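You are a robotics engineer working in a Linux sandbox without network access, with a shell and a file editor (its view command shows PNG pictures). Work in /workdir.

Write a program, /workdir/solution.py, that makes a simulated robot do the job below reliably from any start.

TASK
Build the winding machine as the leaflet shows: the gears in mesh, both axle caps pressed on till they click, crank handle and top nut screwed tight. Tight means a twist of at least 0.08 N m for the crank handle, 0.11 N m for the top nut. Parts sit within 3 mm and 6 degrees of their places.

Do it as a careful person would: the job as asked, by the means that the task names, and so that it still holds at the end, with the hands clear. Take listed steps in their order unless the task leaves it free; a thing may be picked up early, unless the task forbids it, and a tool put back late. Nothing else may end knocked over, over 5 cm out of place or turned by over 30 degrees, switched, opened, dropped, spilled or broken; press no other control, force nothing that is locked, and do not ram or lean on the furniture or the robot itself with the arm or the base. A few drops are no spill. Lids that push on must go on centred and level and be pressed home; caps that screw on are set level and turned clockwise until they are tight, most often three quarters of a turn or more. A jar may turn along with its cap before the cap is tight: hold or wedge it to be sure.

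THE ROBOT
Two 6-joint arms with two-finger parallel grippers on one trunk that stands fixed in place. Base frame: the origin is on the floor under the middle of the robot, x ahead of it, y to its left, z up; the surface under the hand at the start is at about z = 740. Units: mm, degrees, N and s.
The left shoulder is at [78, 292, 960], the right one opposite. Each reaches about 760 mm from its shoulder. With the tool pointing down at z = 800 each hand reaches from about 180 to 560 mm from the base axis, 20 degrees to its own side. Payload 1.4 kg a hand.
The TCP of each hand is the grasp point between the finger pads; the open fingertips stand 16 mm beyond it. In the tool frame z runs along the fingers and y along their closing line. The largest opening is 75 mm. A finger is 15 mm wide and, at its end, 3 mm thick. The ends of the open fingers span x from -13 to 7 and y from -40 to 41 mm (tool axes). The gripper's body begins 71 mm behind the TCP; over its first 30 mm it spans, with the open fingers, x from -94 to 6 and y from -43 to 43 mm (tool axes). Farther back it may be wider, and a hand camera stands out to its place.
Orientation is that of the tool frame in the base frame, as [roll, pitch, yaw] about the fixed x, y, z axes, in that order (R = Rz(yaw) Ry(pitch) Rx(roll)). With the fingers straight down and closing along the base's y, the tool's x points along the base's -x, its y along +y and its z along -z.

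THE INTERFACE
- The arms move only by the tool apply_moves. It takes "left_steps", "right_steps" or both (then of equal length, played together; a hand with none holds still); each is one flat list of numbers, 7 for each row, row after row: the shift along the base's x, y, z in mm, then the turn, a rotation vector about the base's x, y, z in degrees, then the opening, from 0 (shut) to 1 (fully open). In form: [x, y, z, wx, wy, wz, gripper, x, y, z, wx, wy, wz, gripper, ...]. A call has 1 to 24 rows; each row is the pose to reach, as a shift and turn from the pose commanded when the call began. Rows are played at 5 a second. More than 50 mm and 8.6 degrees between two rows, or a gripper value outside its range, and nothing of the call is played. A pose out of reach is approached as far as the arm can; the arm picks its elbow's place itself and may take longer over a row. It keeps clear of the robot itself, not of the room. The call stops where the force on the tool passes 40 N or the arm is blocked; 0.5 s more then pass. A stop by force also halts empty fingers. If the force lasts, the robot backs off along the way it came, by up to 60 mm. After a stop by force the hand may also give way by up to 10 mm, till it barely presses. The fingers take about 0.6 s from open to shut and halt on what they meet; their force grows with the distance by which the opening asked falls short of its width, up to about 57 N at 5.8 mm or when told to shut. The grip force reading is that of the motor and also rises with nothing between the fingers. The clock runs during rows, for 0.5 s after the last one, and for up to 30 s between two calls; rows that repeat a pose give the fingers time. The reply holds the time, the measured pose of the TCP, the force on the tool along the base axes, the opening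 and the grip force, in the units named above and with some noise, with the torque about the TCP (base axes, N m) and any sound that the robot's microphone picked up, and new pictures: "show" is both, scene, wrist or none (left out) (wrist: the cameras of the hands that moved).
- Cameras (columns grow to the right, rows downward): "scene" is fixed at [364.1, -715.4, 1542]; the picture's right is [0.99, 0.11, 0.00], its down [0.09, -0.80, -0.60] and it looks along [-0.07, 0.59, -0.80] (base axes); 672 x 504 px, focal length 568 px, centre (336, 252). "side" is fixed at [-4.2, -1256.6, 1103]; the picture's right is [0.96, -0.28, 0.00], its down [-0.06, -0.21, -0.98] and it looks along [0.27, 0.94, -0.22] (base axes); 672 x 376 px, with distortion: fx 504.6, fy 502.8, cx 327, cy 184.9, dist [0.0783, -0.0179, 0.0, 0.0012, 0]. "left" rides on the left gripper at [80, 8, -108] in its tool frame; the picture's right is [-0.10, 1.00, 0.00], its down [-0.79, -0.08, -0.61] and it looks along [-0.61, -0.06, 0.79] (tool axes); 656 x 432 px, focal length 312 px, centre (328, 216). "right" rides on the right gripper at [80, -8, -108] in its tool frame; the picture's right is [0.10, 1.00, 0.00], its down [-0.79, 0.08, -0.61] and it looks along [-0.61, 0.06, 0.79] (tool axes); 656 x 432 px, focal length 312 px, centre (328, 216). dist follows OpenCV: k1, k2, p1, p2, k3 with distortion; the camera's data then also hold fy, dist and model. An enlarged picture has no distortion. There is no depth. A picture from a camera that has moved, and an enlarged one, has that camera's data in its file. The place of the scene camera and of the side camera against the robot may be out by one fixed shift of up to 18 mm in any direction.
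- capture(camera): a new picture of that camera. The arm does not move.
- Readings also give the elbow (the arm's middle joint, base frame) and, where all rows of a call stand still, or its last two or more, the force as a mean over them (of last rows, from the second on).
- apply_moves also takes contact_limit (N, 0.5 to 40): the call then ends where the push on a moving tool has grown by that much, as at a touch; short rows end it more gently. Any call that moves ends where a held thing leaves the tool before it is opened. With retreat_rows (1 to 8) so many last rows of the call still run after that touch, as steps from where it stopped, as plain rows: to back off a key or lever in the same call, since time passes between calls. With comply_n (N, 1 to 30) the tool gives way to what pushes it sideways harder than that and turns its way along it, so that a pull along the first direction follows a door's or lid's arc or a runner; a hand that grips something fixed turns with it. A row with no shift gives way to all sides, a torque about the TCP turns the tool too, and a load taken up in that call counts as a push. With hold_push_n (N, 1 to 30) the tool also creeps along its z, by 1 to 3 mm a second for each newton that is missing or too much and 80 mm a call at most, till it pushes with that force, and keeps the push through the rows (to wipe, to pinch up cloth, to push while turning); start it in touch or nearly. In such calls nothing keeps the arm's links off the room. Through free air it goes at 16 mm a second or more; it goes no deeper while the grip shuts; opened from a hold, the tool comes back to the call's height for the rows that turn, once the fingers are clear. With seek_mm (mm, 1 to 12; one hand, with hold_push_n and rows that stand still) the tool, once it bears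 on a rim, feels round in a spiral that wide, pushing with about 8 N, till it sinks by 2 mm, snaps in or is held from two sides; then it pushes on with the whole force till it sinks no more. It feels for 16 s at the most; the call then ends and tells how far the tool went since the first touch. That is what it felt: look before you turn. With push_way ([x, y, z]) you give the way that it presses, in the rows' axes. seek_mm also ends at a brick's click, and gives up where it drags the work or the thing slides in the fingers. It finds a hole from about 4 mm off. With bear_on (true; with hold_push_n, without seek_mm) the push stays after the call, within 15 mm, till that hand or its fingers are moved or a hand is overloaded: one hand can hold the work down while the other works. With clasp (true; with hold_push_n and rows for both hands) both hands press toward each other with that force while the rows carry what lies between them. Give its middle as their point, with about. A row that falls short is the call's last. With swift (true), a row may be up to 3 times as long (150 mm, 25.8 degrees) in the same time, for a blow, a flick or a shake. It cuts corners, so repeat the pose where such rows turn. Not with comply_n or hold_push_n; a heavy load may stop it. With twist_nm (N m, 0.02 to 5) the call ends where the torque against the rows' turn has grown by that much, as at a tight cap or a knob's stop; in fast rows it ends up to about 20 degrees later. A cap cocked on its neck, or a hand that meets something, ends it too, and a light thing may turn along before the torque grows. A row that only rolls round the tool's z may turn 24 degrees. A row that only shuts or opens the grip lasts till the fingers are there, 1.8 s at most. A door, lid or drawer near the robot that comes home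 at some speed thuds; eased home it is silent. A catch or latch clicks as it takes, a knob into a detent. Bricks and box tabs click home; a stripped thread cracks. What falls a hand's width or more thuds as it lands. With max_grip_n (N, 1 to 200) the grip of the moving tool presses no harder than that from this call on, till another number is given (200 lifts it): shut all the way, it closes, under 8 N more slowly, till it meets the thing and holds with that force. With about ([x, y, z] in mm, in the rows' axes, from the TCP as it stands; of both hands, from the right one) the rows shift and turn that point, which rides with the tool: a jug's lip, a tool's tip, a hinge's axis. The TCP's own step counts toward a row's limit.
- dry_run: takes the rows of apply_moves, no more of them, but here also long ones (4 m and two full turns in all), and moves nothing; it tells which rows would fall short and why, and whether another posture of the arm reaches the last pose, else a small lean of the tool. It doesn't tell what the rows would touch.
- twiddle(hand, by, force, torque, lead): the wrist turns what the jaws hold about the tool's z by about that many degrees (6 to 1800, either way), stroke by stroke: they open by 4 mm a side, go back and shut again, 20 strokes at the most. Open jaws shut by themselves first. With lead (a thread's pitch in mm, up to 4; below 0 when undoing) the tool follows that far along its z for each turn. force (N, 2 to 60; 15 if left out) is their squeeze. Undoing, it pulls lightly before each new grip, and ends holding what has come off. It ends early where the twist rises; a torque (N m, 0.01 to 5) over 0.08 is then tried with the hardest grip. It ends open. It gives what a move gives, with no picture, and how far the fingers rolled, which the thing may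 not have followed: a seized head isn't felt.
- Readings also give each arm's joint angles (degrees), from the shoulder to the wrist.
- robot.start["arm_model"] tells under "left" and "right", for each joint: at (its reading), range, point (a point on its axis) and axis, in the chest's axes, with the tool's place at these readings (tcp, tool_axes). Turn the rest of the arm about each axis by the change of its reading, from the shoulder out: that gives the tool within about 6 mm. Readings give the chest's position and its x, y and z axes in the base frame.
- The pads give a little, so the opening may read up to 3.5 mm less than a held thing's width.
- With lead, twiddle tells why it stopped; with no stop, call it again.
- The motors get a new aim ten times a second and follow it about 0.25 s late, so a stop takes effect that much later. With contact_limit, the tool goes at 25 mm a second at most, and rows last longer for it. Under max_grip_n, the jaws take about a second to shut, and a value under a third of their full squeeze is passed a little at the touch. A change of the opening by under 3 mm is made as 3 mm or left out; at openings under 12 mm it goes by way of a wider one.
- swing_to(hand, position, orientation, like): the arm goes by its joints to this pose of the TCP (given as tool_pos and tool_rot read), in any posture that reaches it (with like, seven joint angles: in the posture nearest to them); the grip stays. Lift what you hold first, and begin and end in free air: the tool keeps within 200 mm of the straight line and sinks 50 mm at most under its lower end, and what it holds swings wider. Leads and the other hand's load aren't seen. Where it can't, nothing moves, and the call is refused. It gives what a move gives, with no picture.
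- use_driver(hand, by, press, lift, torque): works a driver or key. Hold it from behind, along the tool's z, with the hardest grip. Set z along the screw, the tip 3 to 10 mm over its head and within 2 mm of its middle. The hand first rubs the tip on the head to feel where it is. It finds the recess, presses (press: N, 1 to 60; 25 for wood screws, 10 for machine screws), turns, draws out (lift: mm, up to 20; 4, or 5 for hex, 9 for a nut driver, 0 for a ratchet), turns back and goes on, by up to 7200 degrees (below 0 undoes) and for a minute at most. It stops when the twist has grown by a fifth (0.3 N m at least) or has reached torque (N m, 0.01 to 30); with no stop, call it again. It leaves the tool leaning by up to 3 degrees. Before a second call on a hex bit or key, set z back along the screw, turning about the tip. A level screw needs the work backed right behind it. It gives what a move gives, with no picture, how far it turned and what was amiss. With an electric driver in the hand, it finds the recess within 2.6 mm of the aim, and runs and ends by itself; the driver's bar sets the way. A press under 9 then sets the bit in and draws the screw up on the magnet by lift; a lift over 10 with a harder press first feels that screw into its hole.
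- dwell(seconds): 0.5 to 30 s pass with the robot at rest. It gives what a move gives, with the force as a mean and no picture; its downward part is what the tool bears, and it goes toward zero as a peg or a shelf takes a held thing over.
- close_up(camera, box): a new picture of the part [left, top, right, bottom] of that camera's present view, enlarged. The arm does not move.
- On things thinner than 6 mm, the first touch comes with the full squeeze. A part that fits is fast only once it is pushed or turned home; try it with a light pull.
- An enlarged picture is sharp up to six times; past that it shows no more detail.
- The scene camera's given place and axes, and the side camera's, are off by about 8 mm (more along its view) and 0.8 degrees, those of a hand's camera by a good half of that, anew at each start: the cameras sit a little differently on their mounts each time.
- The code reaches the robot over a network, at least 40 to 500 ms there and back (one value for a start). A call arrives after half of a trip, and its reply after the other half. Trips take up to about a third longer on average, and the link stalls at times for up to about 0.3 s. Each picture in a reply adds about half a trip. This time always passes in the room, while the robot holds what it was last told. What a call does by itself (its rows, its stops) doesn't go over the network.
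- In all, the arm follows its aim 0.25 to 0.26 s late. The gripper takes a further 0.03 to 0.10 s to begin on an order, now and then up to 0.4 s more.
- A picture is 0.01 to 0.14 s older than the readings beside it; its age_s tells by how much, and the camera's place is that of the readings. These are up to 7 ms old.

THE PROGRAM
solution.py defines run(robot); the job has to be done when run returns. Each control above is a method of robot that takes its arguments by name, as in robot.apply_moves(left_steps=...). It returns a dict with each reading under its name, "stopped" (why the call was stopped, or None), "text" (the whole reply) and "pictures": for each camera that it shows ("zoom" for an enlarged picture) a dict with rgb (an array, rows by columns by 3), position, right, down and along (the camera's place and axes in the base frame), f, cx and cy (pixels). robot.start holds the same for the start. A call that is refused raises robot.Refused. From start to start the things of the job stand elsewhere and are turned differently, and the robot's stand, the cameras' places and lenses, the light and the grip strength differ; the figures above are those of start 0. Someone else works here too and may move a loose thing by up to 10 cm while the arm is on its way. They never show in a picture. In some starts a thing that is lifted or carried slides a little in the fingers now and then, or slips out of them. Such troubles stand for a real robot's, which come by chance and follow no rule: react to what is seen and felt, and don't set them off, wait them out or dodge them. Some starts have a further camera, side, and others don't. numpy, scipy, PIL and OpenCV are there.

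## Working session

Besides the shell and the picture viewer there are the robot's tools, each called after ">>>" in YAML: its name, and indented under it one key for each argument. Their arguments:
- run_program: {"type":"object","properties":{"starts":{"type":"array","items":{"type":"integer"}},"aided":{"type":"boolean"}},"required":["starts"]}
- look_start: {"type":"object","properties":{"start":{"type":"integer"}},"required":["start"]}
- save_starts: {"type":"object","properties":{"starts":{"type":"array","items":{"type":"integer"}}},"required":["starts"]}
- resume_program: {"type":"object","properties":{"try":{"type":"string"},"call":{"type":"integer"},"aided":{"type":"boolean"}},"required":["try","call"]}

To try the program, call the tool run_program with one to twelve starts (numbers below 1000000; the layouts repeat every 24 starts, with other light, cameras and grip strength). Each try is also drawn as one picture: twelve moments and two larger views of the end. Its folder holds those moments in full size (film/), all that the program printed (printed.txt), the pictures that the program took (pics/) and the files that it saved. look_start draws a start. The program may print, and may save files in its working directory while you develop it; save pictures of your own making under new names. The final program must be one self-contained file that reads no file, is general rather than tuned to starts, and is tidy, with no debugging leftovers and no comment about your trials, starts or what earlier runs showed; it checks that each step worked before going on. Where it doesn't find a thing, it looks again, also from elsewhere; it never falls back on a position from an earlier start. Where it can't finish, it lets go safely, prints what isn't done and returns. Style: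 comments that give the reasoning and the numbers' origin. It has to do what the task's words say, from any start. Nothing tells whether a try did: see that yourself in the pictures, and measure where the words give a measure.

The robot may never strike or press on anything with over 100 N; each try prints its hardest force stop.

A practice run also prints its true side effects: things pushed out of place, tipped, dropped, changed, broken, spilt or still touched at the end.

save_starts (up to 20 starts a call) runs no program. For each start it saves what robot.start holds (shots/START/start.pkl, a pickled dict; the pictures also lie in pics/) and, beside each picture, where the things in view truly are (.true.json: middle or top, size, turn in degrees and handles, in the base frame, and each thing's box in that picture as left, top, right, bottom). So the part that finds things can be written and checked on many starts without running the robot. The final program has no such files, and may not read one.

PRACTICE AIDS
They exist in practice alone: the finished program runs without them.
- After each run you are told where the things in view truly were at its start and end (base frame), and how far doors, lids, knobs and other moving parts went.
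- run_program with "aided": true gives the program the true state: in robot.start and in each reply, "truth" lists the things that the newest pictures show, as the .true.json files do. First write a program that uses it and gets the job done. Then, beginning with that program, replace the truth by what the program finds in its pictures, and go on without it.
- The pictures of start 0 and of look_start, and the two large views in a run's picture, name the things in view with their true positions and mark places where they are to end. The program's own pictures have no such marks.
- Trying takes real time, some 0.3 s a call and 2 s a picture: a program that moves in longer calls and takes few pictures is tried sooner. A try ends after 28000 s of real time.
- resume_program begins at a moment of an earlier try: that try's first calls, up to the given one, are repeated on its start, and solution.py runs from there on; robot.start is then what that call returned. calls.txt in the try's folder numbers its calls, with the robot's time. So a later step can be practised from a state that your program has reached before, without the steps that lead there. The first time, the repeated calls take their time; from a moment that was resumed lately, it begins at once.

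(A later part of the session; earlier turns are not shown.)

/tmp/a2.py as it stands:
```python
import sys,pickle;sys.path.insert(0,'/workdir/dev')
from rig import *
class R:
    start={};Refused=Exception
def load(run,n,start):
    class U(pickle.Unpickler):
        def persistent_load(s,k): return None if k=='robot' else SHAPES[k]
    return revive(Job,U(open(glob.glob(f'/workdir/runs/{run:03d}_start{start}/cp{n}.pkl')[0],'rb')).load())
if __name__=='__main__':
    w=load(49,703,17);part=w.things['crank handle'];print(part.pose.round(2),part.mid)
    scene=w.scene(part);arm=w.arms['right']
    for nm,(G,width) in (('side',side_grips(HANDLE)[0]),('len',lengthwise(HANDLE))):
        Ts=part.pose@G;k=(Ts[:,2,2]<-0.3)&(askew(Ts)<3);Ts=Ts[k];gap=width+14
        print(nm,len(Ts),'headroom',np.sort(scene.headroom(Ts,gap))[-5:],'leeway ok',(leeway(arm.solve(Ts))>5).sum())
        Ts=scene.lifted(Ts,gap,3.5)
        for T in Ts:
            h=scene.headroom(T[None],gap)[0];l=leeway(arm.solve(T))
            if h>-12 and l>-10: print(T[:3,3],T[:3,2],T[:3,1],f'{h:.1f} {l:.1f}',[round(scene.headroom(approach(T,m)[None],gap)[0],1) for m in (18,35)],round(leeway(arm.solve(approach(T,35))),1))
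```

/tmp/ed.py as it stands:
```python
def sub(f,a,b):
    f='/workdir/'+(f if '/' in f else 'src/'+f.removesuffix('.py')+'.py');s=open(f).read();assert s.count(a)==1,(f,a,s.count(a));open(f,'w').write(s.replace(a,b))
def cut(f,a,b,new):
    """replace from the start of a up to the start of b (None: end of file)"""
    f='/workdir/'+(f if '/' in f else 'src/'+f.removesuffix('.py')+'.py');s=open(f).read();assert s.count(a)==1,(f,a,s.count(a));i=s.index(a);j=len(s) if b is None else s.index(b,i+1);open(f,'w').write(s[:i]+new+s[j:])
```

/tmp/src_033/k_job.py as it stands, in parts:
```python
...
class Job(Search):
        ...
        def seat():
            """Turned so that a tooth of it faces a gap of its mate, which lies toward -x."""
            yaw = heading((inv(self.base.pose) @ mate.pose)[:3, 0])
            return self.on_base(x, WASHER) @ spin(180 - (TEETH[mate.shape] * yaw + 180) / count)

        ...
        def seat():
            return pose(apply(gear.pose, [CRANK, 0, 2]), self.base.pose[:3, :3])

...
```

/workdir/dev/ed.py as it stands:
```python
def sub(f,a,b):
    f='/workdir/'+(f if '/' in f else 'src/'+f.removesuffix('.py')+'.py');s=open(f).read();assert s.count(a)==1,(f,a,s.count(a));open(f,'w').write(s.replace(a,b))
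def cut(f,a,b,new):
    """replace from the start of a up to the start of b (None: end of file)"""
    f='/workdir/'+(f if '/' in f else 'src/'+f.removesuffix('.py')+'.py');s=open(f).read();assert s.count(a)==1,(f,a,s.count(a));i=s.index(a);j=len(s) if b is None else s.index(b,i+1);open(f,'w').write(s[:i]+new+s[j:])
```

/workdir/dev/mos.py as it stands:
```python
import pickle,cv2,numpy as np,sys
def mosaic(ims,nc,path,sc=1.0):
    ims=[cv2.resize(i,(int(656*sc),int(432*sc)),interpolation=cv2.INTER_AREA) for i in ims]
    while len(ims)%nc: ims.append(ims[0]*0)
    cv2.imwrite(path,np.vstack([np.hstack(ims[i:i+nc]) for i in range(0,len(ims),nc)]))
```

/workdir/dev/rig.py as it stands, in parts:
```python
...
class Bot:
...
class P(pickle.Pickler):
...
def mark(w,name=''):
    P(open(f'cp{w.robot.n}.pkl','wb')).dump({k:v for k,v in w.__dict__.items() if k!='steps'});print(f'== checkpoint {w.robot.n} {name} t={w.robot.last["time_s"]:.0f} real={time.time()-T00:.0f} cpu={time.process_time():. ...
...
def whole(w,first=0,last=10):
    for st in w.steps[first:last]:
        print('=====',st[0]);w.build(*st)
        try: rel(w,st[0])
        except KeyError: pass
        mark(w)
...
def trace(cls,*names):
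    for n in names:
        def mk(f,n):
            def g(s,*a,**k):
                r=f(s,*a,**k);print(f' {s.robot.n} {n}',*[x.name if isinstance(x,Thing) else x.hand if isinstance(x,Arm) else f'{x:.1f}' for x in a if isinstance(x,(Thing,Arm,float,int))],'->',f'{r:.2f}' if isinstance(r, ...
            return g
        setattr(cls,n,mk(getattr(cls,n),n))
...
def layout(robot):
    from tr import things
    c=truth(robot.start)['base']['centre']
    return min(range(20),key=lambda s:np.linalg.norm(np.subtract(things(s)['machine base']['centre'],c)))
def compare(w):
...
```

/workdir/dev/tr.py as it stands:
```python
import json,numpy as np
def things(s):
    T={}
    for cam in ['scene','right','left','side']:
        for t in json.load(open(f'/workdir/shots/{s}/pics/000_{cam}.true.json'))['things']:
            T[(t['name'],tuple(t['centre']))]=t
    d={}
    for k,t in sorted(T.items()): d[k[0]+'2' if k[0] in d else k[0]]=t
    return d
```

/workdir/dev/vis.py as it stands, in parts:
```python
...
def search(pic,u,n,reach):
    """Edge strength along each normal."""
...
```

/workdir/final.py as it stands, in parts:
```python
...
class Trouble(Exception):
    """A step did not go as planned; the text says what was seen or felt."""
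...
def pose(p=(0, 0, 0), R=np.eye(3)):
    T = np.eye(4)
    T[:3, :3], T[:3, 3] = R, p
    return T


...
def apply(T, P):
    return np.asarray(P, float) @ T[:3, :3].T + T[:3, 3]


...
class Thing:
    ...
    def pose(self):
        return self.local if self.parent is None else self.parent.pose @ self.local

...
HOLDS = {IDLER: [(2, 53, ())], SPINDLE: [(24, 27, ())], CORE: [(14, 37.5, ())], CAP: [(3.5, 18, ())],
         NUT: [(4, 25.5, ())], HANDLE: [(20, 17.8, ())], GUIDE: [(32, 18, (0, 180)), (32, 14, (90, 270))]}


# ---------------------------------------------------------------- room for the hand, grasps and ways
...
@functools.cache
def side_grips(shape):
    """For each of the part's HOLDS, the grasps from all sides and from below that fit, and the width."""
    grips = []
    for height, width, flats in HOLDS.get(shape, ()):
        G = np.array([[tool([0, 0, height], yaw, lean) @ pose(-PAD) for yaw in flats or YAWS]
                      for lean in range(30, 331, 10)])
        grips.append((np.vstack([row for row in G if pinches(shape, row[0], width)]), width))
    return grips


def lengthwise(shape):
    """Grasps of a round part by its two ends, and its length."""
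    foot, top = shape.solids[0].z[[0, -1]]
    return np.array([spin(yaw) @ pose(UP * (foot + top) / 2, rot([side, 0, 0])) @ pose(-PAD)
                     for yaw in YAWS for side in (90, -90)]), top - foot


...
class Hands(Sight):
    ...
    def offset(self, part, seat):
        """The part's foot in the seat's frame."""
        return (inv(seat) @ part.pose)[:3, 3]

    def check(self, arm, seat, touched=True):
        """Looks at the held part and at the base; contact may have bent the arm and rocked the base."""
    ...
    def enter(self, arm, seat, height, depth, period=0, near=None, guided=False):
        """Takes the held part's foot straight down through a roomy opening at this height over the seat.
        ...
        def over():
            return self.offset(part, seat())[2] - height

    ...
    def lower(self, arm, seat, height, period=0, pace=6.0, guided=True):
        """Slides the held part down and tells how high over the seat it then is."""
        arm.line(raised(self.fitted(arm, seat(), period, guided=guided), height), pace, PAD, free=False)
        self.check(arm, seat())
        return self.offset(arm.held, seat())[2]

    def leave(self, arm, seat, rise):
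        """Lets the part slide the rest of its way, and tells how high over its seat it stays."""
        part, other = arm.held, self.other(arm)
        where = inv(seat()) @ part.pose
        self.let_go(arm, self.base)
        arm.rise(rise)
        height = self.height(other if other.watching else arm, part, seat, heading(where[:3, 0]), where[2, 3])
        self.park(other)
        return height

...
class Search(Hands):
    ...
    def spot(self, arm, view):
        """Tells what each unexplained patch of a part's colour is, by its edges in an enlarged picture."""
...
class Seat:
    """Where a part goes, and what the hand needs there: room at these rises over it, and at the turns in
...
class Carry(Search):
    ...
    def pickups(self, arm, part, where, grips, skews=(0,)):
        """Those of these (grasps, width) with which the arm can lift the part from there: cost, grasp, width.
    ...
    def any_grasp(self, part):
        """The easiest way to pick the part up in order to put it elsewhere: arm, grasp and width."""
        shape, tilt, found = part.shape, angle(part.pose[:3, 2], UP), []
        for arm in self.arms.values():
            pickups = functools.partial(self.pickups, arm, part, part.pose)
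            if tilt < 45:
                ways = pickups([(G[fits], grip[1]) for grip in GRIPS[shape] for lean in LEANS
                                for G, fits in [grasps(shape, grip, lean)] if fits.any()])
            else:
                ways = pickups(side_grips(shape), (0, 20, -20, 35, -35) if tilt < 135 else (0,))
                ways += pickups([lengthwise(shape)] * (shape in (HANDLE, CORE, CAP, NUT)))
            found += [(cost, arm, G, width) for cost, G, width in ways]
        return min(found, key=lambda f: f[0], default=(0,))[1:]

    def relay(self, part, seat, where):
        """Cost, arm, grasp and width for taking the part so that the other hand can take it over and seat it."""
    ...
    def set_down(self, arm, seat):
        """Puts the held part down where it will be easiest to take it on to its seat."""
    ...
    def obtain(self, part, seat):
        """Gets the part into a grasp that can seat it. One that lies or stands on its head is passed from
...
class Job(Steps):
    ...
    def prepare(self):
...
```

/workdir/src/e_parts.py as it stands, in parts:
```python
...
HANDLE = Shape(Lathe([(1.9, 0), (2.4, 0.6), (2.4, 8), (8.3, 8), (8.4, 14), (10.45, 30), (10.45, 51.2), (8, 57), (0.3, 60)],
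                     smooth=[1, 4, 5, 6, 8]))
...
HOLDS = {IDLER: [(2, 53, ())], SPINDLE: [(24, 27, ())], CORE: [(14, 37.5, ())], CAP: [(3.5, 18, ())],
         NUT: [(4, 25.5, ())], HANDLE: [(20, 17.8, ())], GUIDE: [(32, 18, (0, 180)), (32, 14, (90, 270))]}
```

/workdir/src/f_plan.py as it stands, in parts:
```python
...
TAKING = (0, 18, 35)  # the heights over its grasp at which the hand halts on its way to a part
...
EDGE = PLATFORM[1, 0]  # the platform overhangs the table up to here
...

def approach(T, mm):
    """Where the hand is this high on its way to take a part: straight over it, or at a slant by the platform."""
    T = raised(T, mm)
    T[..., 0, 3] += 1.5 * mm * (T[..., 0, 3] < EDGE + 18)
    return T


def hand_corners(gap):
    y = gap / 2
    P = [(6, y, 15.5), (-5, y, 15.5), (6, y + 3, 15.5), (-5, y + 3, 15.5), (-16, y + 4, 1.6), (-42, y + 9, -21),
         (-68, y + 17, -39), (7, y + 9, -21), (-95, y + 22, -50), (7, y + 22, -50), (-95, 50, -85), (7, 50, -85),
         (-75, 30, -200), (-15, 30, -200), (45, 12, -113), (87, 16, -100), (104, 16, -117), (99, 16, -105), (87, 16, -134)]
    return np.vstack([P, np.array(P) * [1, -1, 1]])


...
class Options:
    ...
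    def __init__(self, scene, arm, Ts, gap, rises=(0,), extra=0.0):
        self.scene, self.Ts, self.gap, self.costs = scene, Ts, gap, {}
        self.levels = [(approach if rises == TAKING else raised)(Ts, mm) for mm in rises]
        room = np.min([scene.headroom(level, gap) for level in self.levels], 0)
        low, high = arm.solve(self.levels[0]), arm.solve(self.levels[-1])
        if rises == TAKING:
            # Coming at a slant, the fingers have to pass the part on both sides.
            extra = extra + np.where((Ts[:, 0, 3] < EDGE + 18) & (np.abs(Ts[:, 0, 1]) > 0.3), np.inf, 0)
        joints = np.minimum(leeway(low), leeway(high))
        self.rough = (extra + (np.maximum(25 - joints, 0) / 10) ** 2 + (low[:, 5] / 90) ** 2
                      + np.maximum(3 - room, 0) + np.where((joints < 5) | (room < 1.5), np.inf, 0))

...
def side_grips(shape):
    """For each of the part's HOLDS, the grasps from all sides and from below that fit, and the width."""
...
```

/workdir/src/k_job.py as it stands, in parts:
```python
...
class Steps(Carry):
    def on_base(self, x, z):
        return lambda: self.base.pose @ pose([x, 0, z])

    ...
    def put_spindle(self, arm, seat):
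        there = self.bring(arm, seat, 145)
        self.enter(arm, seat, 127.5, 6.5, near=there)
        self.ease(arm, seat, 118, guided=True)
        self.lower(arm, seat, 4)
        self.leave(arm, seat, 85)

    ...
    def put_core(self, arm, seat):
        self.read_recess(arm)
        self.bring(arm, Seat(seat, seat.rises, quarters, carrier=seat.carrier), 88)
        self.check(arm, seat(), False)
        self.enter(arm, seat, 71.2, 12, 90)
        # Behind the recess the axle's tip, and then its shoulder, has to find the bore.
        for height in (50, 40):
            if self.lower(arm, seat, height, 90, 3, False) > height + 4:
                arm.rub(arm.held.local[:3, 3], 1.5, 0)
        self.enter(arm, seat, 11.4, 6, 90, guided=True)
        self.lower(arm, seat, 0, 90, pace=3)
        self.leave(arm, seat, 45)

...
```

```bash
cd /workdir; PYTHONPATH=/tmp python3 - <<'E'
from ed import *
cut('f_plan','def approach(','def hand_corners','''def approach(T, mm):
    """Where the hand is this high on its way to take a part: straight over it, or, by the platform, on a slope
    that comes from the front as far as the fingers still pass the part on both sides."""
    closing, T = T[..., :3, 1], T.copy()
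    slope = np.array([1.5, 0, 1]) - closing * (closing @ [1.5, 0, 1])[..., None]
    T[..., :3, 3] += mm * np.where(T[..., :1, 3] < EDGE + 18, slope / np.maximum(slope[..., 2:], 0.3), UP)
    return T


''')
cut('f_plan','        if rises == TAKING:\n            # Coming','        joints = np.minimum','')
E
cat > /tmp/a3.py <<'E'
import sys;sys.path.insert(0,'/tmp')
from a2 import *
import f_plan
w=load(49,703,17);part=w.things['crank handle'];arm=w.arms['right'];P0=part.local.copy()
for holds in ([(20,17.8,())],[(12,16.7,())],[(9,16.7,())],[(48,20.9,())]):
    HOLDS[HANDLE]=holds;side_grips.cache_clear()
    out=[]
    for dx in (4,0,-4,-8,-12):
        part.local=pose([dx,0,0])@P0
        ways=w.pickups(arm,part,part.pose,side_grips(HANDLE),(0,20,-20,35,-35));ways=[x for x in ways]
        T=part.pose@ways[0][1] if ways else 0
        out.append(f'{len(ways)}:{ways[0][0]:.1f} z{T[:3,2]} y{T[:3,1]}' if ways else '-')
    print(holds,len(side_grips(HANDLE)[0][0]),*out,sep='\n   ')
E
python3 /tmp/a3.py
```

```text
[(20, 17.8, ())]
   792
   9:3.8 z[-0.4   0.31 -0.86] y[ 0.62  0.78 -0.  ]
   5:5.3 z[-0.49  0.19 -0.85] y[ 0.61  0.77 -0.18]
   2:8.1 z[-0.52  0.06 -0.85] y[ 0.39  0.9  -0.18]
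   1:9.0 z[-0.4   0.34 -0.85] y[0.39 0.9  0.17]
   -
[(12, 16.7, ())]
   972
   5:3.4 z[-0.27  0.21 -0.94] y[ 0.62  0.78 -0.  ]
   9:3.8 z[-0.4   0.31 -0.86] y[ 0.62  0.78 -0.  ]
   5:5.3 z[-0.49  0.19 -0.85] y[ 0.61  0.77 -0.18]
   2:8.1 z[-0.52  0.06 -0.85] y[ 0.39  0.9  -0.18]
   -
[(9, 16.7, ())]
   972
   2:6.8 z[-0.16  0.07 -0.98] y[ 0.4   0.92 -0.  ]
   12:2.9 z[-0.4   0.31 -0.86] y[ 0.62  0.78 -0.  ]
   6:4.4 z[-0.49  0.19 -0.85] y[ 0.61  0.77 -0.18]
   3:7.3 z[-0.46  0.2  -0.86] y[ 0.4   0.92 -0.  ]
   1:8.1 z[-0.4   0.34 -0.85] y[0.39 0.9  0.17]
[(48, 20.9, ())]
   1116
   -
   -
   -
   -
   -
```

```bash
cd /workdir; cat src/i_find.py
```

```text
from h_hands import *

# ---------------------------------------------------------------- finding things by colour and outline

# Per part: its colour, the stretch of its axis that shows this colour, and the tilts at which it can rest.
# Small tilts are those on a board's edge; near 90 it lies on its side, at 180 on its head.
LOOKS = {LARGE: ("wood", 0, 22, (0,)), IDLER: ("wood", 0, 22, (0, 10, 180)), PLATE: ("wood", 0, 16, (0,)),
         SPINDLE: ("wood", 0, 68, (0, 12, 100)), CORE: ("wood", 0, 60, (0, 12, 94, 180)),
         HANDLE: ("wood", 7.9, 60, (0, 84, 96)), GUIDE: ("wood", 15.1, 89, (0, 90)),
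         CAP: ("red", 0, 14, (0, 22, 90, 180)), NUT: ("brass", 0, 17, (0, 15, 90, 180))}
CELL = 4.0
CHART = np.stack(np.meshgrid(np.arange(120, 900, CELL), np.arange(-700, 620, CELL), [TABLE + 8]), -1)[:, :, 0]


def hull(pixels):
    return cv2.convexHull(np.asarray(pixels, np.float32))[:, 0]


def centroid(polygon):
    m = cv2.moments(polygon)
    return np.array([m["m10"], m["m01"]]) / (m["m00"] + 1e-9)


def tints(pic):
    """Logarithms of red over green, green over blue, and brightness."""
    r, g, b = np.log(cv2.GaussianBlur(pic.rgb.astype(np.float32), (0, 0), 0.8) + 4).transpose(2, 0, 1)
    return np.dstack([r - g, g - b, (r + g + b) / 3])


class Overview:
    """A whole picture, sorted into colours. Light and camera tint everything alike, so colours are told by
    how they differ from the table, which is the bluest large thing in view."""

    def __init__(self, pic, camera, mount, fingers):
        self.pic, self.camera = pic, camera
        v, u = np.mgrid[4:pic.size[1]:8, 4:pic.size[0]:8]
        rays = np.dstack([(np.dstack([u, v]) - pic.centre) / pic.f, np.ones(u.shape)]).reshape(-1, 3)
        hidden = fingers.hides(apply(mount, 300 * rays), mount[:3, 3]).reshape(u.shape)
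        self.clear = cv2.resize(cv2.dilate(np.uint8(hidden), np.ones((3, 3))), tuple(pic.size), interpolation=0) == 0
        self.cells = apply(inv(camera), CHART)
        F = tints(pic)
        work = self.charted(self.clear) & (np.abs(CHART[..., :2] - [450, -40]) < [190, 520]).all(-1)
        table = self.charted(F)[work] if work.sum() > 200 else F[self.clear]
        table = table[table[:, 2] > np.median(table[:, 2]) - 0.6]
        red, yellow, bright = (F - np.median(table[table[:, 1] < np.percentile(table[:, 1], 10) + 0.08], 0)).transpose(2, 0, 1)
        # Typical (red, yellow): light wood 0.18, 0.31; dark 0.31, 0.32; brass 0.2, 0.66; caps 0.9, 0; boards -0.36, 0.21.
        self.masks = {"red": red - yellow > 0.42, "brass": (yellow > 0.46) & (yellow - red > 0.3) & (red > 0),
                      "green": red < -0.18, "white": (bright > 0.25) & (np.abs(red) < 0.12) & (yellow < 0.17)}
        self.masks["wood"] = (red > 0.06) & (yellow > 0.15) & ~self.masks["red"]
        self.dark = (red > 0.25) & (bright < -0.35)

    def charted(self, image):
        """What the picture shows at each of the chart's cells."""
        u = np.where(self.cells[..., 2:] > 30, self.pic.pixels(self.cells), -9).astype(np.float32)
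        return cv2.remap(image.astype(np.float32), u[..., 0], u[..., 1], cv2.INTER_NEAREST).astype(image.dtype)

    def outline(self, points):
        return hull(self.pic.pixels(apply(inv(self.camera), points)))

    def point(self, pixel, z):
        ray = self.camera[:3, :3] @ np.r_[(pixel - self.pic.centre) / self.pic.f, 1]
        return self.camera[:3, 3] + ray * (z - self.camera[2, 3]) / min(ray[2], -0.05)

    def blobs(self, colour, known):
        """Outlines of the patches of this colour that lie wholly in view and belong to no known thing."""
        mask = np.uint8(self.masks[colour] & self.clear)
        for thing in known:
            for solid in (s for s in thing.shape.solids if not s.hole):
                P = apply(thing.pose, np.vstack([p for p, _ in solid.edges(np.array([1e3, 0, 0]), 6)]))
                if apply(inv(self.camera), P)[:, 2].min() < 30:
                    continue
                covered = cv2.dilate(cv2.fillConvexPoly(0 * mask, np.int32(self.outline(P)), 1), np.ones((5, 5))) > 0
                if thing.shape in SLABS and solid is thing.shape.solids[0]:
                    covered &= (thing.shape is BASE and colour == "wood") & ~self.dark
                mask[covered] = 0
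        mask = cv2.morphologyEx(mask, cv2.MORPH_OPEN, np.ones((3, 3)))
        rim = cv2.dilate(np.uint8(~self.clear), np.ones((3, 3)), borderValue=1) > 0
        paper = cv2.dilate(np.uint8(self.masks["white"]), np.ones((7, 7))) > 0  # the leaflet shows parts too
        for contour in cv2.findContours(mask, cv2.RETR_LIST, cv2.CHAIN_APPROX_NONE)[0]:
            u = contour[:, 0]
            if cv2.contourArea(contour, True) < -15 and rim[u[:, 1], u[:, 0]].mean() < 0.1 and (
                    paper[u[:, 1], u[:, 0]].mean() < 0.6):
                yield hull(u + 0.6 * (u - u.mean(0)) / (np.linalg.norm(u - u.mean(0), axis=1)[:, None] + 1e-6))

    def guesses(self, blob, shape, scene):
        """For each way in which the part can rest, the pose that covers the blob best, with the overlap."""
        _, low, high, tilts = LOOKS[shape]
        body = shape.corners[(shape.corners[:, 2] >= low) & (shape.corners[:, 2] <= high)]
        middle, area = centroid(blob), cv2.contourArea(blob)
        spot = self.point(middle, TABLE + 15)
        if not 150 < spot[0] < 800 or abs(spot[1]) > 660 or np.linalg.norm(spot - self.camera[:3, 3]) > 540:
            return
        for tilt in tilts:
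            tries = []
            for way in np.arange(0, 360, 360 if tilt % 180 == 0 else 15 if tilt > 45 else 60):
                T = pose(spot, rot([0, 0, way]) @ rot([0, tilt, 0]))
                for _ in range(3):
                    P = apply(T, shape.corners)
                    T = raised(T, (scene.ground(P) - P[:, 2]).max())
                    z, outline = apply(T, body)[:, 2].mean(), self.outline(apply(T, body))
                    shift = middle - centroid(outline)
                    T = pose(self.point(middle, z) - self.point(middle - shift, z)) @ T
                shared = cv2.intersectConvexConvex(blob, np.float32(outline + shift))[0]
                tries.append((shared / (area + cv2.contourArea(outline) - shared), T))
                if tries[0][0] < 0.25:
                    break
            yield max(tries, key=lambda t: t[0])


class Chart:
    """The table from above, pieced together from overviews."""

    def __init__(self):
        self.seen, self.votes = 0, dict.fromkeys(("wood", "green", "white"), 0)

    def add(self, view):
        clear = view.charted(view.clear) * (300 / np.maximum(view.cells[..., 2], 300)) ** 4
        # Later pictures count more, since things may have been moved.
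        self.seen = 0.5 * self.seen + clear
        for colour in self.votes:
            self.votes[colour] = 0.5 * self.votes[colour] + clear * (2 * view.charted(view.masks[colour]) - 1)

    def rectangle(self, colour, size, yaws, where):
        """The pose, among the cells where, of the rectangle with most of this colour in it and least around it."""
        share, best = np.float32(self.votes[colour] / (self.seen + 1e-4)), (-1, None)
        n = int(np.hypot(*size) / 2 / CELL) + 7
        grid = np.stack(np.meshgrid(*[np.arange(-n, n + 1) * CELL] * 2, [0]), -1)[:, :, 0]
        for yaw in yaws:
            P = (grid @ rot([0, 0, yaw]))[..., :2]
            out = (np.abs(P) - np.divide(size, 2)).max(-1)
            # Of the leaflet only the foot is sought; behind that it goes on.
            inner, ring = out < 0, (out > 0) & (out < 20) & (P[..., 0] < (size[0] / 2 if colour == "white" else np.inf))
            kernel = np.float32(inner / inner.sum() - ring / ring.sum()) / 2
            score = np.where(where, cv2.filter2D(share, -1, kernel, borderType=cv2.BORDER_CONSTANT), -1)
            if score.max() > best[0]:
                best = score.max(), pose([*CHART.reshape(-1, 3)[score.argmax(), :2], TABLE], rot([0, 0, yaw]))
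        return best


class Search(Hands):
    def __init__(self, robot):
        super().__init__(robot)
        self.probe = Thing(self.belief, "probe", CAP)

    def overview(self, arm, x, y, distance=400, yaw=None):
        self.park(self.other(arm))
        if arm.gap < 70:
            arm.grip(75)
        # A second look at the same place comes from a slightly different side.
        yaw = (-25 * SIDE[arm.hand] if yaw is None else yaw) + self.random.uniform(-25, 25)
        if any(self.view(arm, np.array([x, y, TABLE]), mm, yaw, 0) for mm in (distance, 280)):
            return Overview(arm.picture(), arm.camera.pose, arm.camera.local, arm.fingers.shape)

    def find_slab(self, arm, slab, x, y):
        """Finds the base or a board near this place: its rectangle by colour, then its pose by edges."""
        colour, size, chart = "wood" if slab is self.base else "green", 2 * slab.shape.hi[:2], Chart()
        near = (np.linalg.norm(CHART[..., :2] - [x, y], axis=-1) < 230) & (CHART[..., 0] > 250)
        aim, yaw, slab.known = np.array([x, y]), None, False
        for shift in ((0, 0), (0, 0), (110, 0), (0, 0), (-80, 0), (0, 0), (0, 130), (0, -130), (0, 0)):
            view = self.overview(arm, *(aim + shift), yaw=yaw)
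            if view is None:
                continue
            chart.add(view)
            score, T = chart.rectangle(colour, size, range(0, 180, 4), near)
            print('rect', slab.name, score, T[:2, 3], heading(T[:, 0]))
            centred, aim = np.linalg.norm(T[:2, 3] - aim - shift) < 120, T[:2, 3] if score > 0.3 else aim
            if score > 0.4 and centred and self.fit_slab(arm, self.zoom(arm, apply(T, slab.shape.corners), 45), slab, T):
                return
            if score > 0.4 and slab is self.base:
                # Both its ends show best when it lies across the picture.
                yaw = wrap(heading(T[:, 1]) + 25 * SIDE[arm.hand], 180) - 25 * SIDE[arm.hand]
        raise Trouble(f"the {slab.name} is not to be seen")

    def fit_slab(self, arm, pic, slab, T):
        """The long sides alone fit either way round and anywhere along; what stands on the slab decides."""
        turn, tries = np.kron(np.eye(2), T[:3, :3]), []
        cov = turn @ spread((12, 10, 0.2), (0.05, 0.05, 4)) @ turn.T
        for along in (0, 25, -25, 50, -50)[:5 if slab is self.base else 1]:
            for way in (0, 180):
                slab.put(T @ spin(way) @ pose([along, 0, 0]), cov)
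                found = self.match(arm, pic, slab)
                tries.append((found.score + self.fittings(arm, pic, slab, found.pose), found.score, found.pose))
            if max(t[1] for t in tries) > 0.68:
                break
        print('flips', [(round(float(t[0] - t[1]), 2), round(float(t[1]), 2)) for t in tries])
        _, score, seen = max(tries, key=lambda t: t[0])
        T = arm.camera.pose @ seen
        slab.put(pose([*T[:2, 3], TABLE]) @ spin(twist(T)), cov / 4)
        slab.known = score > 0.55 and self.measure(arm, pic, slab)
        return slab.known

    def find_leaflet(self, chart):
        """The leaflet is 420 mm wide and leans back by 27 degrees; beside it there is 100 mm more room."""
        where = (CHART[..., 0] > self.base.pose[0, 3] + 100) & (np.abs(CHART[..., 1]) < 170)
        score, T = chart.rectangle("white", (50, 420), range(-6, 7, 3), where)
        print('leaflet', score, T[:2, 3], heading(T[:, 0]))
        self.leaflet = T @ pose([-25, 0, 0], rot([0, 27, 0]))

    def spot(self, arm, view):
        """Tells what each unexplained patch of a part's colour is, by its edges in an enlarged picture."""
        loose = [t for t in self.things.values() if t.shape in LOOKS and (t.parent is None or not t.known)]
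        scene = self.scene()
        for colour in ("red", "brass", "wood"):
            for blob in list(view.blobs(colour, [t for t in self.things.values() if t.known])):
                guesses = sorted(((overlap, shape, T) for shape in {t.shape for t in loose} if LOOKS[shape][0] == colour
                                  for overlap, T in view.guesses(blob, shape, scene)), key=lambda g: -g[0])[:6]
                guesses = [g for g in guesses if g[0] > max(0.55, guesses[0][0] - 0.2)]
                if all(t.known for t in loose if any(g[1] is t.shape for g in guesses)):
                    continue
                pic = self.zoom(arm, apply(guesses[0][2], guesses[0][1].corners), 10)
                score, overlap, shape, T, cov = self.identify(arm, pic, guesses)
                missing = [t for t in loose if t.shape is shape and not t.known]
                # The guide's few straight edges match many a shadow; more is asked of it.
                if missing and score > (0.62 if shape is GUIDE else 0.52) and overlap > 0.58 + 0.07 * (shape is GUIDE):
                    missing[0].put(T, cov)
                    self.measure(arm, pic, missing[0])
                    if shape is LARGE:
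                        self.find_insert(arm, pic, missing[0])

    def identify(self, arm, pic, guesses):
        """The guess that explains most edges, covers the patch, and needn't sink into the table for it."""
        tries = []
        for overlap, shape, T in guesses:
            turn = np.kron(np.eye(2), T[:3, :3])
            cov = spread((4, 4, 2.5), 0) + turn @ spread(0, (8, 8, max(shape.period / 3, 1))) @ turn.T
            self.probe.shape = shape
            self.probe.put(T, cov)
            found = self.match(arm, pic, self.probe)
            sunk = apply(T, shape.mid)[2] - apply(arm.camera.pose @ found.pose, shape.mid)[2]
            tries.append((found, overlap - (sunk / 18) ** 2, shape, T, cov))
        most = max(t[0].edges for t in tries) + 1
        print('tries', [(next(k for k, v in KIT.items() if v is t[2])[-6:], round(angle(t[3][:3, 2], UP)), round(t[0].score, 2), t[0].edges, round(t[1], 2)) for t in tries])
        found, *guess = max(tries, key=lambda t: (t[0].score - FOUND) * t[0].edges / most + t[1] / 2)
        return found.score, *guess

    def find_insert(self, arm, pic, gear):
        """The teeth tell the large gear's turn only up to a tooth; the bright brass tells the rest."""
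        ring = np.array([[CRANK, 0, 10] + rot([0, 0, a]) @ [4.3, 0, 0] for a in range(0, 360, 20)])
        T, F = inv(arm.camera.pose) @ gear.pose, tints(pic)
        u = np.float32([pic.pixels(apply(T @ spin(yaw), ring)) for yaw in YAWS])
        brass = np.median(cv2.remap(F[..., 1] - F[..., 0] + 0.3 * F[..., 2], u[..., 0], u[..., 1], cv2.INTER_LINEAR), 1)
        print('insert', np.sort(brass - np.median(brass))[-3:])
        gear.local = gear.local @ spin(YAWS[brass.argmax()])
        return brass.max() - np.median(brass) > 0.2

    def calibrate(self, arm):
        """Views of the base from several sides show how far the arm's readings are off."""
        self.park(self.other(arm))
        for yaw, lean in ((-30, 5), (10, 20), (-70, 5), (-40, 35)):
            there = self.view(arm, apply(self.base.pose, [0, 0, 40]), 330, yaw * SIDE[arm.hand], lean)
            if there and not self.look(arm, self.base, SHOVED):
                self.probe.shape = BASE
                self.probe.put(pose(), spread(0, 0), self.base)
                self.probe.hand_to(None, spread(0, 0))
                self.find_slab(arm, self.base, *self.base.pose[:2, 3])
                # Up to 45 mm and 5 degrees it is not the base that has moved, but the arms that disagree.
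                if np.linalg.norm(gap6(self.base.pose, self.probe.pose) * [1, 1, 1, 9, 9, 9]) < 45:
                    self.base.equate(self.probe)

    def survey(self):
        for arm in self.arms.values():
            arm.sync()
            arm.grip(75)
            self.measure(arm, arm.picture(), arm.fingers)
        self.find_slab(self.arms["right"], self.base, 420, -20)  # the middle of the table
        chart = Chart()
        for arm in self.arms["right"], self.arms["left"]:
            self.calibrate(arm)
            x, y = self.base.pose[:2, 3]
            self.find_slab(arm, self.things[arm.hand + " board"], x + 20, y / 2 + 320 * SIDE[arm.hand])
        self.things["yarn guide"].put(self.things["left board"].pose @ HOLDER, spread((1.5, 1.5, 1), (1, 1, 3)))
        self.confirm(self.things["yarn guide"])
        for arm in self.arms.values():
            board = self.things[arm.hand + " board"].mid
            for dx, dy in ((-80, 0), (100, 40), (200, -240)):
                view = self.overview(arm, board[0] + dx, board[1] + dy * SIDE[arm.hand])
                if view:
                    chart.add(view)
                    self.spot(arm, view)
        self.find_leaflet(chart)
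        for part in self.things.values():
            # A part that stays hidden is sought again when its turn comes.
            with contextlib.suppress(Trouble):
                if not part.known:
                    self.find(part)

    def nearer(self, y):
        return min((a for a in self.arms.values() if not a.held), key=lambda a: -y * SIDE[a.hand])

    def confirm(self, part):
        """Forgets where a loose part is, unless a close look shows it there."""
        arm, score = self.nearer(part.mid[1]), 0
        self.park(self.other(arm))
        if self.view(arm, part.mid, 280, -25 * SIDE[arm.hand], 0, [t for t in self.things.values() if t.known and t is not part]):
            part.loosen(NUDGED / 4)
            pic = self.zoom(arm, apply(part.pose, part.shape.corners), 12)
            score = self.match(arm, pic, part).score
        part.known = score > 0.55 and self.measure(arm, pic, part)
        return part.known

    def find(self, part):
        """Looks for a part all over the table, first where it was last."""
        if part.known and self.confirm(part):
            return
        x, y = self.base.pose[:2, 3]
        spots = [(x + dx, y / 2 + dy, 400) for dx in (-110, 40, 190) for dy in (-450, -270, -90, 90, 270, 450)]
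        last = part.mid[:2] if part.local[:3, 3].any() else np.array([x, y + (-330 if part.shape in (LARGE, IDLER, SPINDLE, CAP, HANDLE) else 330)])
        spots.sort(key=lambda s: np.linalg.norm(s[:2] - last))
        for x, y, distance in [(*last, 300)] + spots + [(x + 60, y + 70, 280) for x, y, _ in spots]:
            arm = self.nearer(y)
            view = self.overview(arm, x, y, distance)
            if view:
                self.spot(arm, view)
            if part.known:
                return
        raise Trouble(f"the {part.name} is not to be seen")
```

```bash
cd /workdir; for s in 26 27; do echo == $s; grep -n "op nut\|TROUBLE\|CMP" runs/049_start$s/log.txt | head -14 | sed 's/np.float64//g' | cut -c1-250; done; python3 - <<'E'
import sys;sys.path.insert(0,'/workdir/dev')
from tr import things
for s in (2,3): print({k:v for k,v in things(s)['top nut'].items() if k in('centre','tilt','yaw','size')})
E
```

```text
== 26
43:tries [('op nut', 90, 0.34, 154, (0.65)), ('op nut', 15, 0.67, 105, (0.51)), ('op nut', 180, 0.38, 153, (0.61)), ('op nut', 0, 0.64, 108, (0.48))]
44:tries [('op nut', 90, 0.34, 110, (0.56)), ('op nut', 15, 0.63, 81, (0.47)), ('op nut', 180, 0.44, 131, (0.54)), ('op nut', 0, 0.59, 97, (0.55))]
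45:tries [('op nut', 90, 0.3, 138, (0.59)), ('op nut', 15, 0.41, 144, (0.64)), ('op nut', 180, 0.47, 195, (0.63)), ('op nut', 0, 0.57, 127, (0.56))]
46:tries [('op nut', 90, 0.33, 152, (0.61))]
47:tries [('op nut', 90, 0.27, 207, (0.7)), ('op nut', 15, 0.7, 173, (0.48)), ('op nut', 180, 0.45, 202, (0.61)), ('op nut', 0, 0.69, 124, (0.52))]
48:tries [('op nut', 90, 0.29, 128, (0.65)), ('op nut', 15, 0.73, 100, (0.51)), ('op nut', 0, 0.74, 99, (0.45)), ('op nut', 180, 0.43, 135, (0.53))]
49:tries [('op nut', 15, 0.65, 120, (0.55)), ('op nut', 90, 0.3, 140, (0.62)), ('op nut', 180, 0.44, 154, (0.52)), ('op nut', 0, 0.65, 120, (0.48))]
50:tries [('op nut', 15, 0.64, 116, (0.32)), ('op nut', 90, 0.32, 122, (0.53))]
51:TROUBLE 155 the top nut is not to be seen ['prepare:101', 'survey:285', 'find:316']
53:CMP base 4,-2,-0 t0/0 y-0 | t board 2,-5,-0 t0/0 y-0 | t board 5,-2,-1 t0/0 y180 | le gear 5,-5,-1 t0/0 y-1 | er gear 3,-5,2 t12/12 y-1 | ge gear -0,-7,-2 t6/6 y-0 | rst cap 4,-5,-0 t1/0 | ond cap 5,-5,-0 t1/0 | n plate 8,-3,-1 t0/0 y-1 | ng core 
104:TROUBLE 225 the idler gear is not where it was ['build:121', 'obtain:227', 'take:105', 'see:85', '__init__:20']
333:TROUBLE 552 the right arm was stopped in row 9 (right hand): the held thing left the tool ['show_underside:91', 'go:37', 'travel:185', 'follow:160', 'send:125', 'heed:131']
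345:tries [('op nut', 90, 0.25, 178, (0.62)), ('op nut', 15, 0.72, 119, (0.51)), ('op nut', 0, 0.73, 117, (0.48)), ('op nut', 180, 0.43, 167, (0.56))]
347:tries [('op nut', 90, 0.33, 116, (0.66)), ('op nut', 15, 0.64, 104, (0.53)), ('op nut', 180, 0.36, 149, (0.61)), ('op nut', 0, 0.65, 103, (0.47))]
== 27
23:tries [('op nut', 90, 0.3, 116, (0.62)), ('op nut', 15, 0.75, 99, (0.45))]
43:tries [('op nut', 90, 0.32, 146, (0.66)), ('op nut', 15, 0.67, 102, (0.45)), ('op nut', 180, 0.5, 147, (0.58)), ('op nut', 0, 0.67, 101, (0.41))]
44:tries [('op nut', 90, 0.34, 138, (0.64)), ('op nut', 15, 0.69, 106, (0.54)), ('op nut', 0, 0.69, 106, (0.47)), ('op nut', 180, 0.43, 124, (0.57))]
45:tries [('op nut', 90, 0.28, 128, (0.75)), ('op nut', 15, 0.63, 102, (0.54)), ('op nut', 180, 0.5, 170, (0.7)), ('op nut', 0, 0.56, 107, (0.62))]
46:tries [('op nut', 90, 0.29, 141, (0.7)), ('op nut', 15, 0.83, 75, (0.37)), ('op nut', 180, 0.46, 124, (0.52)), ('op nut', 0, 0.51, 92, (0.49))]
47:tries [('op nut', 90, 0.29, 203, (0.68)), ('op nut', 15, 0.76, 112, (0.57)), ('op nut', 180, 0.38, 178, (0.62)), ('op nut', 0, 0.75, 115, (0.53))]
48:tries [('op nut', 90, 0.31, 132, (0.67)), ('op nut', 15, 0.66, 96, (0.52)), ('op nut', 180, 0.37, 165, (0.57)), ('op nut', 0, 0.38, 111, (0.57))]
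49:tries [('op nut', 90, 0.41, 102, (0.6))]
50:tries [('op nut', 90, 0.32, 200, (0.76)), ('op nut', 15, 0.35, 232, (0.63)), ('op nut', 180, 0.41, 252, (0.68)), ('op nut', 0, 0.65, 137, (0.48))]
51:tries [('op nut', 90, 0.23, 215, (0.79)), ('op nut', 15, 0.29, 218, (0.71)), ('op nut', 180, 0.46, 229, (0.6)), ('op nut', 0, 0.68, 131, (0.48))]
52:tries [('op nut', 90, 0.23, 191, (0.57)), ('op nut', 15, 0.54, 139, (0.55)), ('op nut', 180, 0.46, 187, (0.59)), ('op nut', 0, 0.53, 139, (0.5))]
53:tries [('op nut', 15, 0.46, 146, (0.55)), ('op nut', 0, 0.43, 145, (0.62)), ('op nut', 180, 0.27, 166, (0.62)), ('op nut', 90, 0.26, 153, (0.61))]
54:TROUBLE 161 the top nut is not to be seen ['prepare:101', 'survey:285', 'find:316']
56:CMP base -4,-2,-0 t0/0 y-1 | t board -6,-4,-0 t0/0 y0 | t board 1,-1,-1 t0/0 y-1 | le gear -5,-3,-0 t16/16 y-0 | er gear -6,-4,-1 t1/0 y0 | ge gear -7,-4,-1 t1/0 y-1 | rst cap -6,-4,-0 t1/0 | ond cap -8,-5,-0 t1/0 | n plate 5,-1,-0 t0/0 y-0 | ng c
{'centre': [600.0, 365.0, 752.0], 'size': [26.0, 26.0, 17.0], 'yaw': -90.0, 'tilt': 21}
{'centre': [565.0, 254.0, 752.0], 'size': [26.0, 26.0, 17.0], 'yaw': 53.0, 'tilt': 22}
```

```bash
cd /workdir; cat > /tmp/a4.py <<'E'
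import sys,glob,cv2,re,numpy as np;sys.path.insert(0,'/workdir/dev')
from mos import mosaic
ims=[]
for s in (26,27):
    d=f'/workdir/runs/049_start{s}/'
    got=0
    for f in sorted(glob.glob(d+'d0*over.jpg')):
        n=int(re.search(r'd(\d+)',f.split('/')[-1]).group(1))
        if 60<n<160:
            im=cv2.imread(f).astype(int);m=((im[...,1]>130)&(im[...,2]>130)&(im[...,0]<60)).sum()
            if m>30 and got<3: ims.append(cv2.imread(f));got+=1;print(s,n,m)
mosaic(ims,3,'/workdir/v/m.jpg',.7)
E
python3 /tmp/a4.py; sed -n 60,75p runs/049_start26/calls.txt; ls runs/049_start26/pics | wc -l
```

```text
26 63 23049
26 65 7923
26 68 20234
27 64 8751
27 67 5831
27 72 20549
60 126.4 s close_up
61 127.0 s close_up
62 132.4 s apply_moves
63 132.6 s close_up
64 136.1 s apply_moves
65 136.3 s close_up
66 136.9 s close_up
67 145.3 s apply_moves
68 145.5 s close_up
69 149.1 s apply_moves
70 149.3 s close_up
71 149.7 s close_up
72 153.5 s apply_moves
73 153.7 s close_up
74 156.9 s apply_moves
75 157.1 s close_up
1064
```

View /workdir/v/m.jpg

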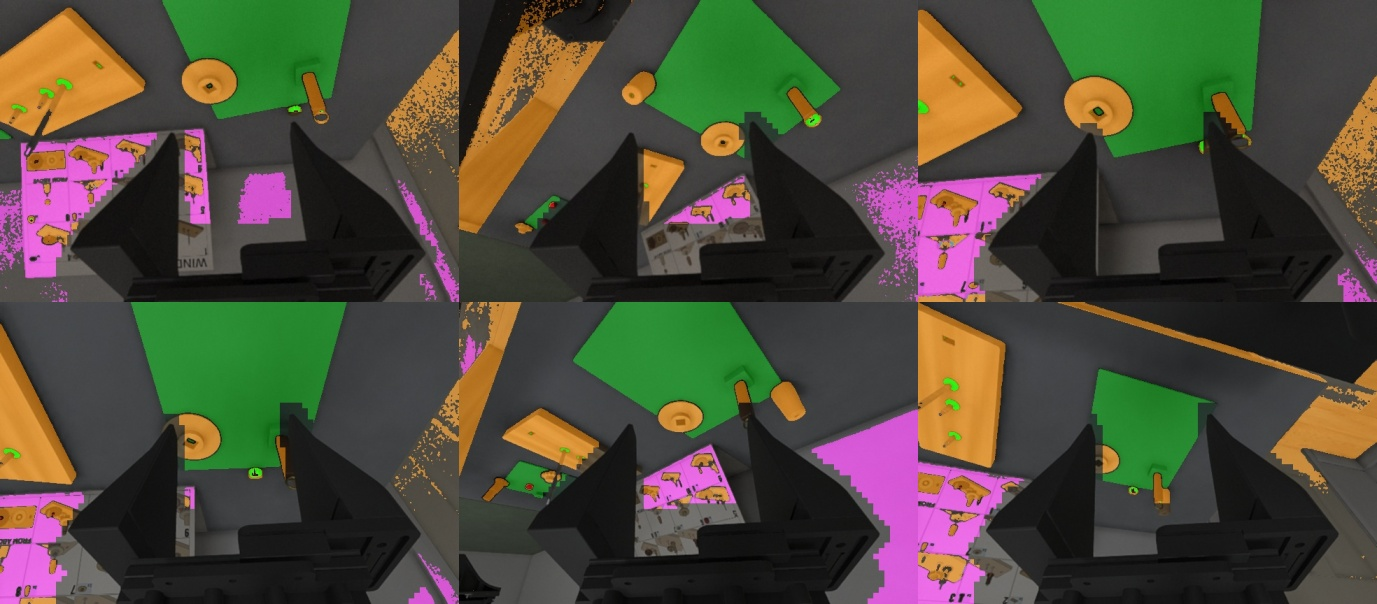

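```bash
cd /workdir; PYTHONPATH=/tmp python3 - <<'E'
from ed import *
sub('i_find','''                # The guide's few straight edges match many a shadow; more is asked of it.
                if missing and score > (0.62 if shape is GUIDE else 0.52) and overlap > 0.58 + 0.07 * (shape is GUIDE):
''','''                # The guide's few straight edges match many a shadow, so more is asked of it. Red and brass
                # tell the part by themselves; there, good edges make up for a patch that is not whole.
                edges, cover = (0.62, 0.65) if shape is GUIDE else (0.52, 0.58 if colour == "wood" else 1.1 - score)
                if missing and score > edges and overlap > cover:
''')
sub('i_find','(0, 15, 90, 180)','(0, 20, 90, 180)')
sub('h_hands','''    def leave(self''','''    def slide(self, arm, seat, heights, period=0, pace=6.0, guided=True):
        """The same in stages, so that a part that binds is rubbed free before it drags the base along."""
        for height in heights:
            for _ in range(3):
                if self.lower(arm, seat, height, period, pace, guided) < height + 4:
                    break
                arm.rub(arm.held.local[:3, 3], 1.5, 0)
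                self.check(arm, seat())
                if self.offset(arm.held, seat())[2] < height + 4:
                    break
            else:
                raise Trouble(f"the {arm.held.name} binds on its axle")

    def leave(self''')
sub('k_job','''        self.lower(arm, seat, 4)
''','''        self.slide(arm, seat, (106, 85, 45))
        self.lower(arm, seat, 4)
''')
cut('k_job','        for height in (50, 40):','        self.enter(arm, seat, 11.4','''        self.slide(arm, seat, (50, 40), 90, 3, False)
''')
sub('e_parts','''GUIDE: [(32, 18, (0, 180)), (32, 14, (90, 270))]}''','''GUIDE: [(32, 18, (0, 180)), (32, 14, (90, 270))]}
# Further holds near the ends, good enough to fetch a lying part out of a tight spot.
ENDS = {HANDLE: [(10, 16.7, ()), (48, 20.9, ())], CORE: [(48, 32.4, ())]}''')
sub('f_plan','''def side_grips(shape):
    """For each of the part's HOLDS, the grasps from all sides and from below that fit, and the width."""
    grips = []
    for height, width, flats in HOLDS.get(shape, ()):''','''def side_grips(shape, ends=False):
    """For each of the part's HOLDS or ENDS, the grasps from all sides and from below that fit, and the width."""
    grips = []
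    for height, width, flats in (ENDS if ends else HOLDS).get(shape, ()):''')
sub('j_carry','''                ways = pickups(side_grips(shape), (0, 20, -20, 35, -35) if tilt < 135 else (0,))
                ways += pickups([lengthwise(shape)] * (shape in (HANDLE, CORE, CAP, NUT)))
''','''                skews = (0, 20, -20, 35, -35) if tilt < 135 else (0,)
                ways = pickups(side_grips(shape), skews)
                ways += [(cost + 3, G, width) for cost, G, width in pickups(side_grips(shape, True), skews)]
                ways += pickups([lengthwise(shape)] * (shape in (HANDLE, CORE, CAP, NUT)))
''')
E
cat > /tmp/a3.py <<'E'
import sys;sys.path.insert(0,'/tmp')
from a2 import *
w=load(49,703,17);part=w.things['crank handle'];P0=part.local.copy()
print([len(g[0]) for s in (HANDLE,CORE) for g in side_grips(s,True)])
for dx in (8,4,0,-4,-8,-12):
    part.local=pose([dx,0,0])@P0;t=time.time()
    r=w.any_grasp(part);print(dx,r and (r[0].hand,apply(r[1],PAD),r[2]),w.relay(part,w.steps[8][1],part.pose)[0],time.time()-t)
E
python3 /tmp/a3.py
cat > solution.py <<'E'
import sys;sys.path.insert(0,'/workdir/dev')
from rig import *
trace(Carry,'take','hand_over','set_down','clasp','find','bring','enter','ease','lower','leave','lift')
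trace(Arm,'rub')
@guarded
def run(robot):
    s=layout(robot);w=Job(Bot(robot))
    try: w.prepare()
    finally: mark(w);compare(w)
    if s==17:
        cap=min((w.things[n] for n in ('first cap','second cap')),key=lambda c:c.mid[0]);seat=w.steps[3][1]
        arm=w.obtain(cap,seat);w.set_down(arm,seat);mark(w)
        part=w.things['crank handle'];seat=Seat(w.on_base(LARGE_X,DECK+4),(4,20,40),window=(0,-2,-4))
        arm=w.obtain(part,seat);print('GOT',arm.hand);mark(w)
    elif s==12: whole(w,0,1)
    print('ALL DONE')
E
```

```text
[972, 1116, 828]
8 ('right', array([-0.65,  0.  , 20.  ]), 17.8) inf 0.517465353012085
4 ('right', array([-0.38,  0.  , 20.  ]), 17.8) inf 0.4108438491821289
0 ('right', array([-2.59,  0.  , 20.01]), 17.8) inf 0.417067289352417
-4 ('right', array([-2.7 ,  0.  , 10.01]), 16.7) inf 0.4022209644317627
-8 ('right', array([-2.64,  0.  , 20.01]), 17.8) inf 0.40032339096069336
-12 ('right', array([-2.85,  0.  , 10.01]), 16.7) inf 0.39275431632995605
```

```bash
cd /workdir; for h in "50.0" "40.0" "4.0"; do echo "$h: $(cat runs/049_start*/log.txt | grep -E "^ [0-9]+ lower [a-z]+ $h( 90.0 3.0 0.0)? ->" | awk '{printf "%s ",$NF}')"; done; grep -c " rub " runs/049_start*/log.txt | tr '\n' ' '; sed -i 's/< height + 4:/< height + 6:/' src/h_hands.py
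```

```text
50.0: 48.21 48.69 48.55 51.39 51.74 49.47 51.42 49.93 46.72 48.67 48.49 49.18 
40.0: 39.94 39.82 36.51 39.36 37.73 38.00 40.50 39.90 37.15 38.46 46.20 40.44 
4.0: 4.86 3.85 6.90 2.62 5.08 3.96 4.16 5.35 0.66 8.61 5.43 7.75 
runs/049_start14/log.txt:3 runs/049_start17/log.txt:1 runs/049_start24/log.txt:3 runs/049_start25/log.txt:4 runs/049_start26/log.txt:4 runs/049_start27/log.txt:3 runs/049_start28/log.txt:0 runs/049_start29/log.txt:3 runs/049_start34/log.txt:1 runs/049_start36/log.txt:2 runs/049_start39/log.txt:3 runs/049_start43/log.txt:3 
```

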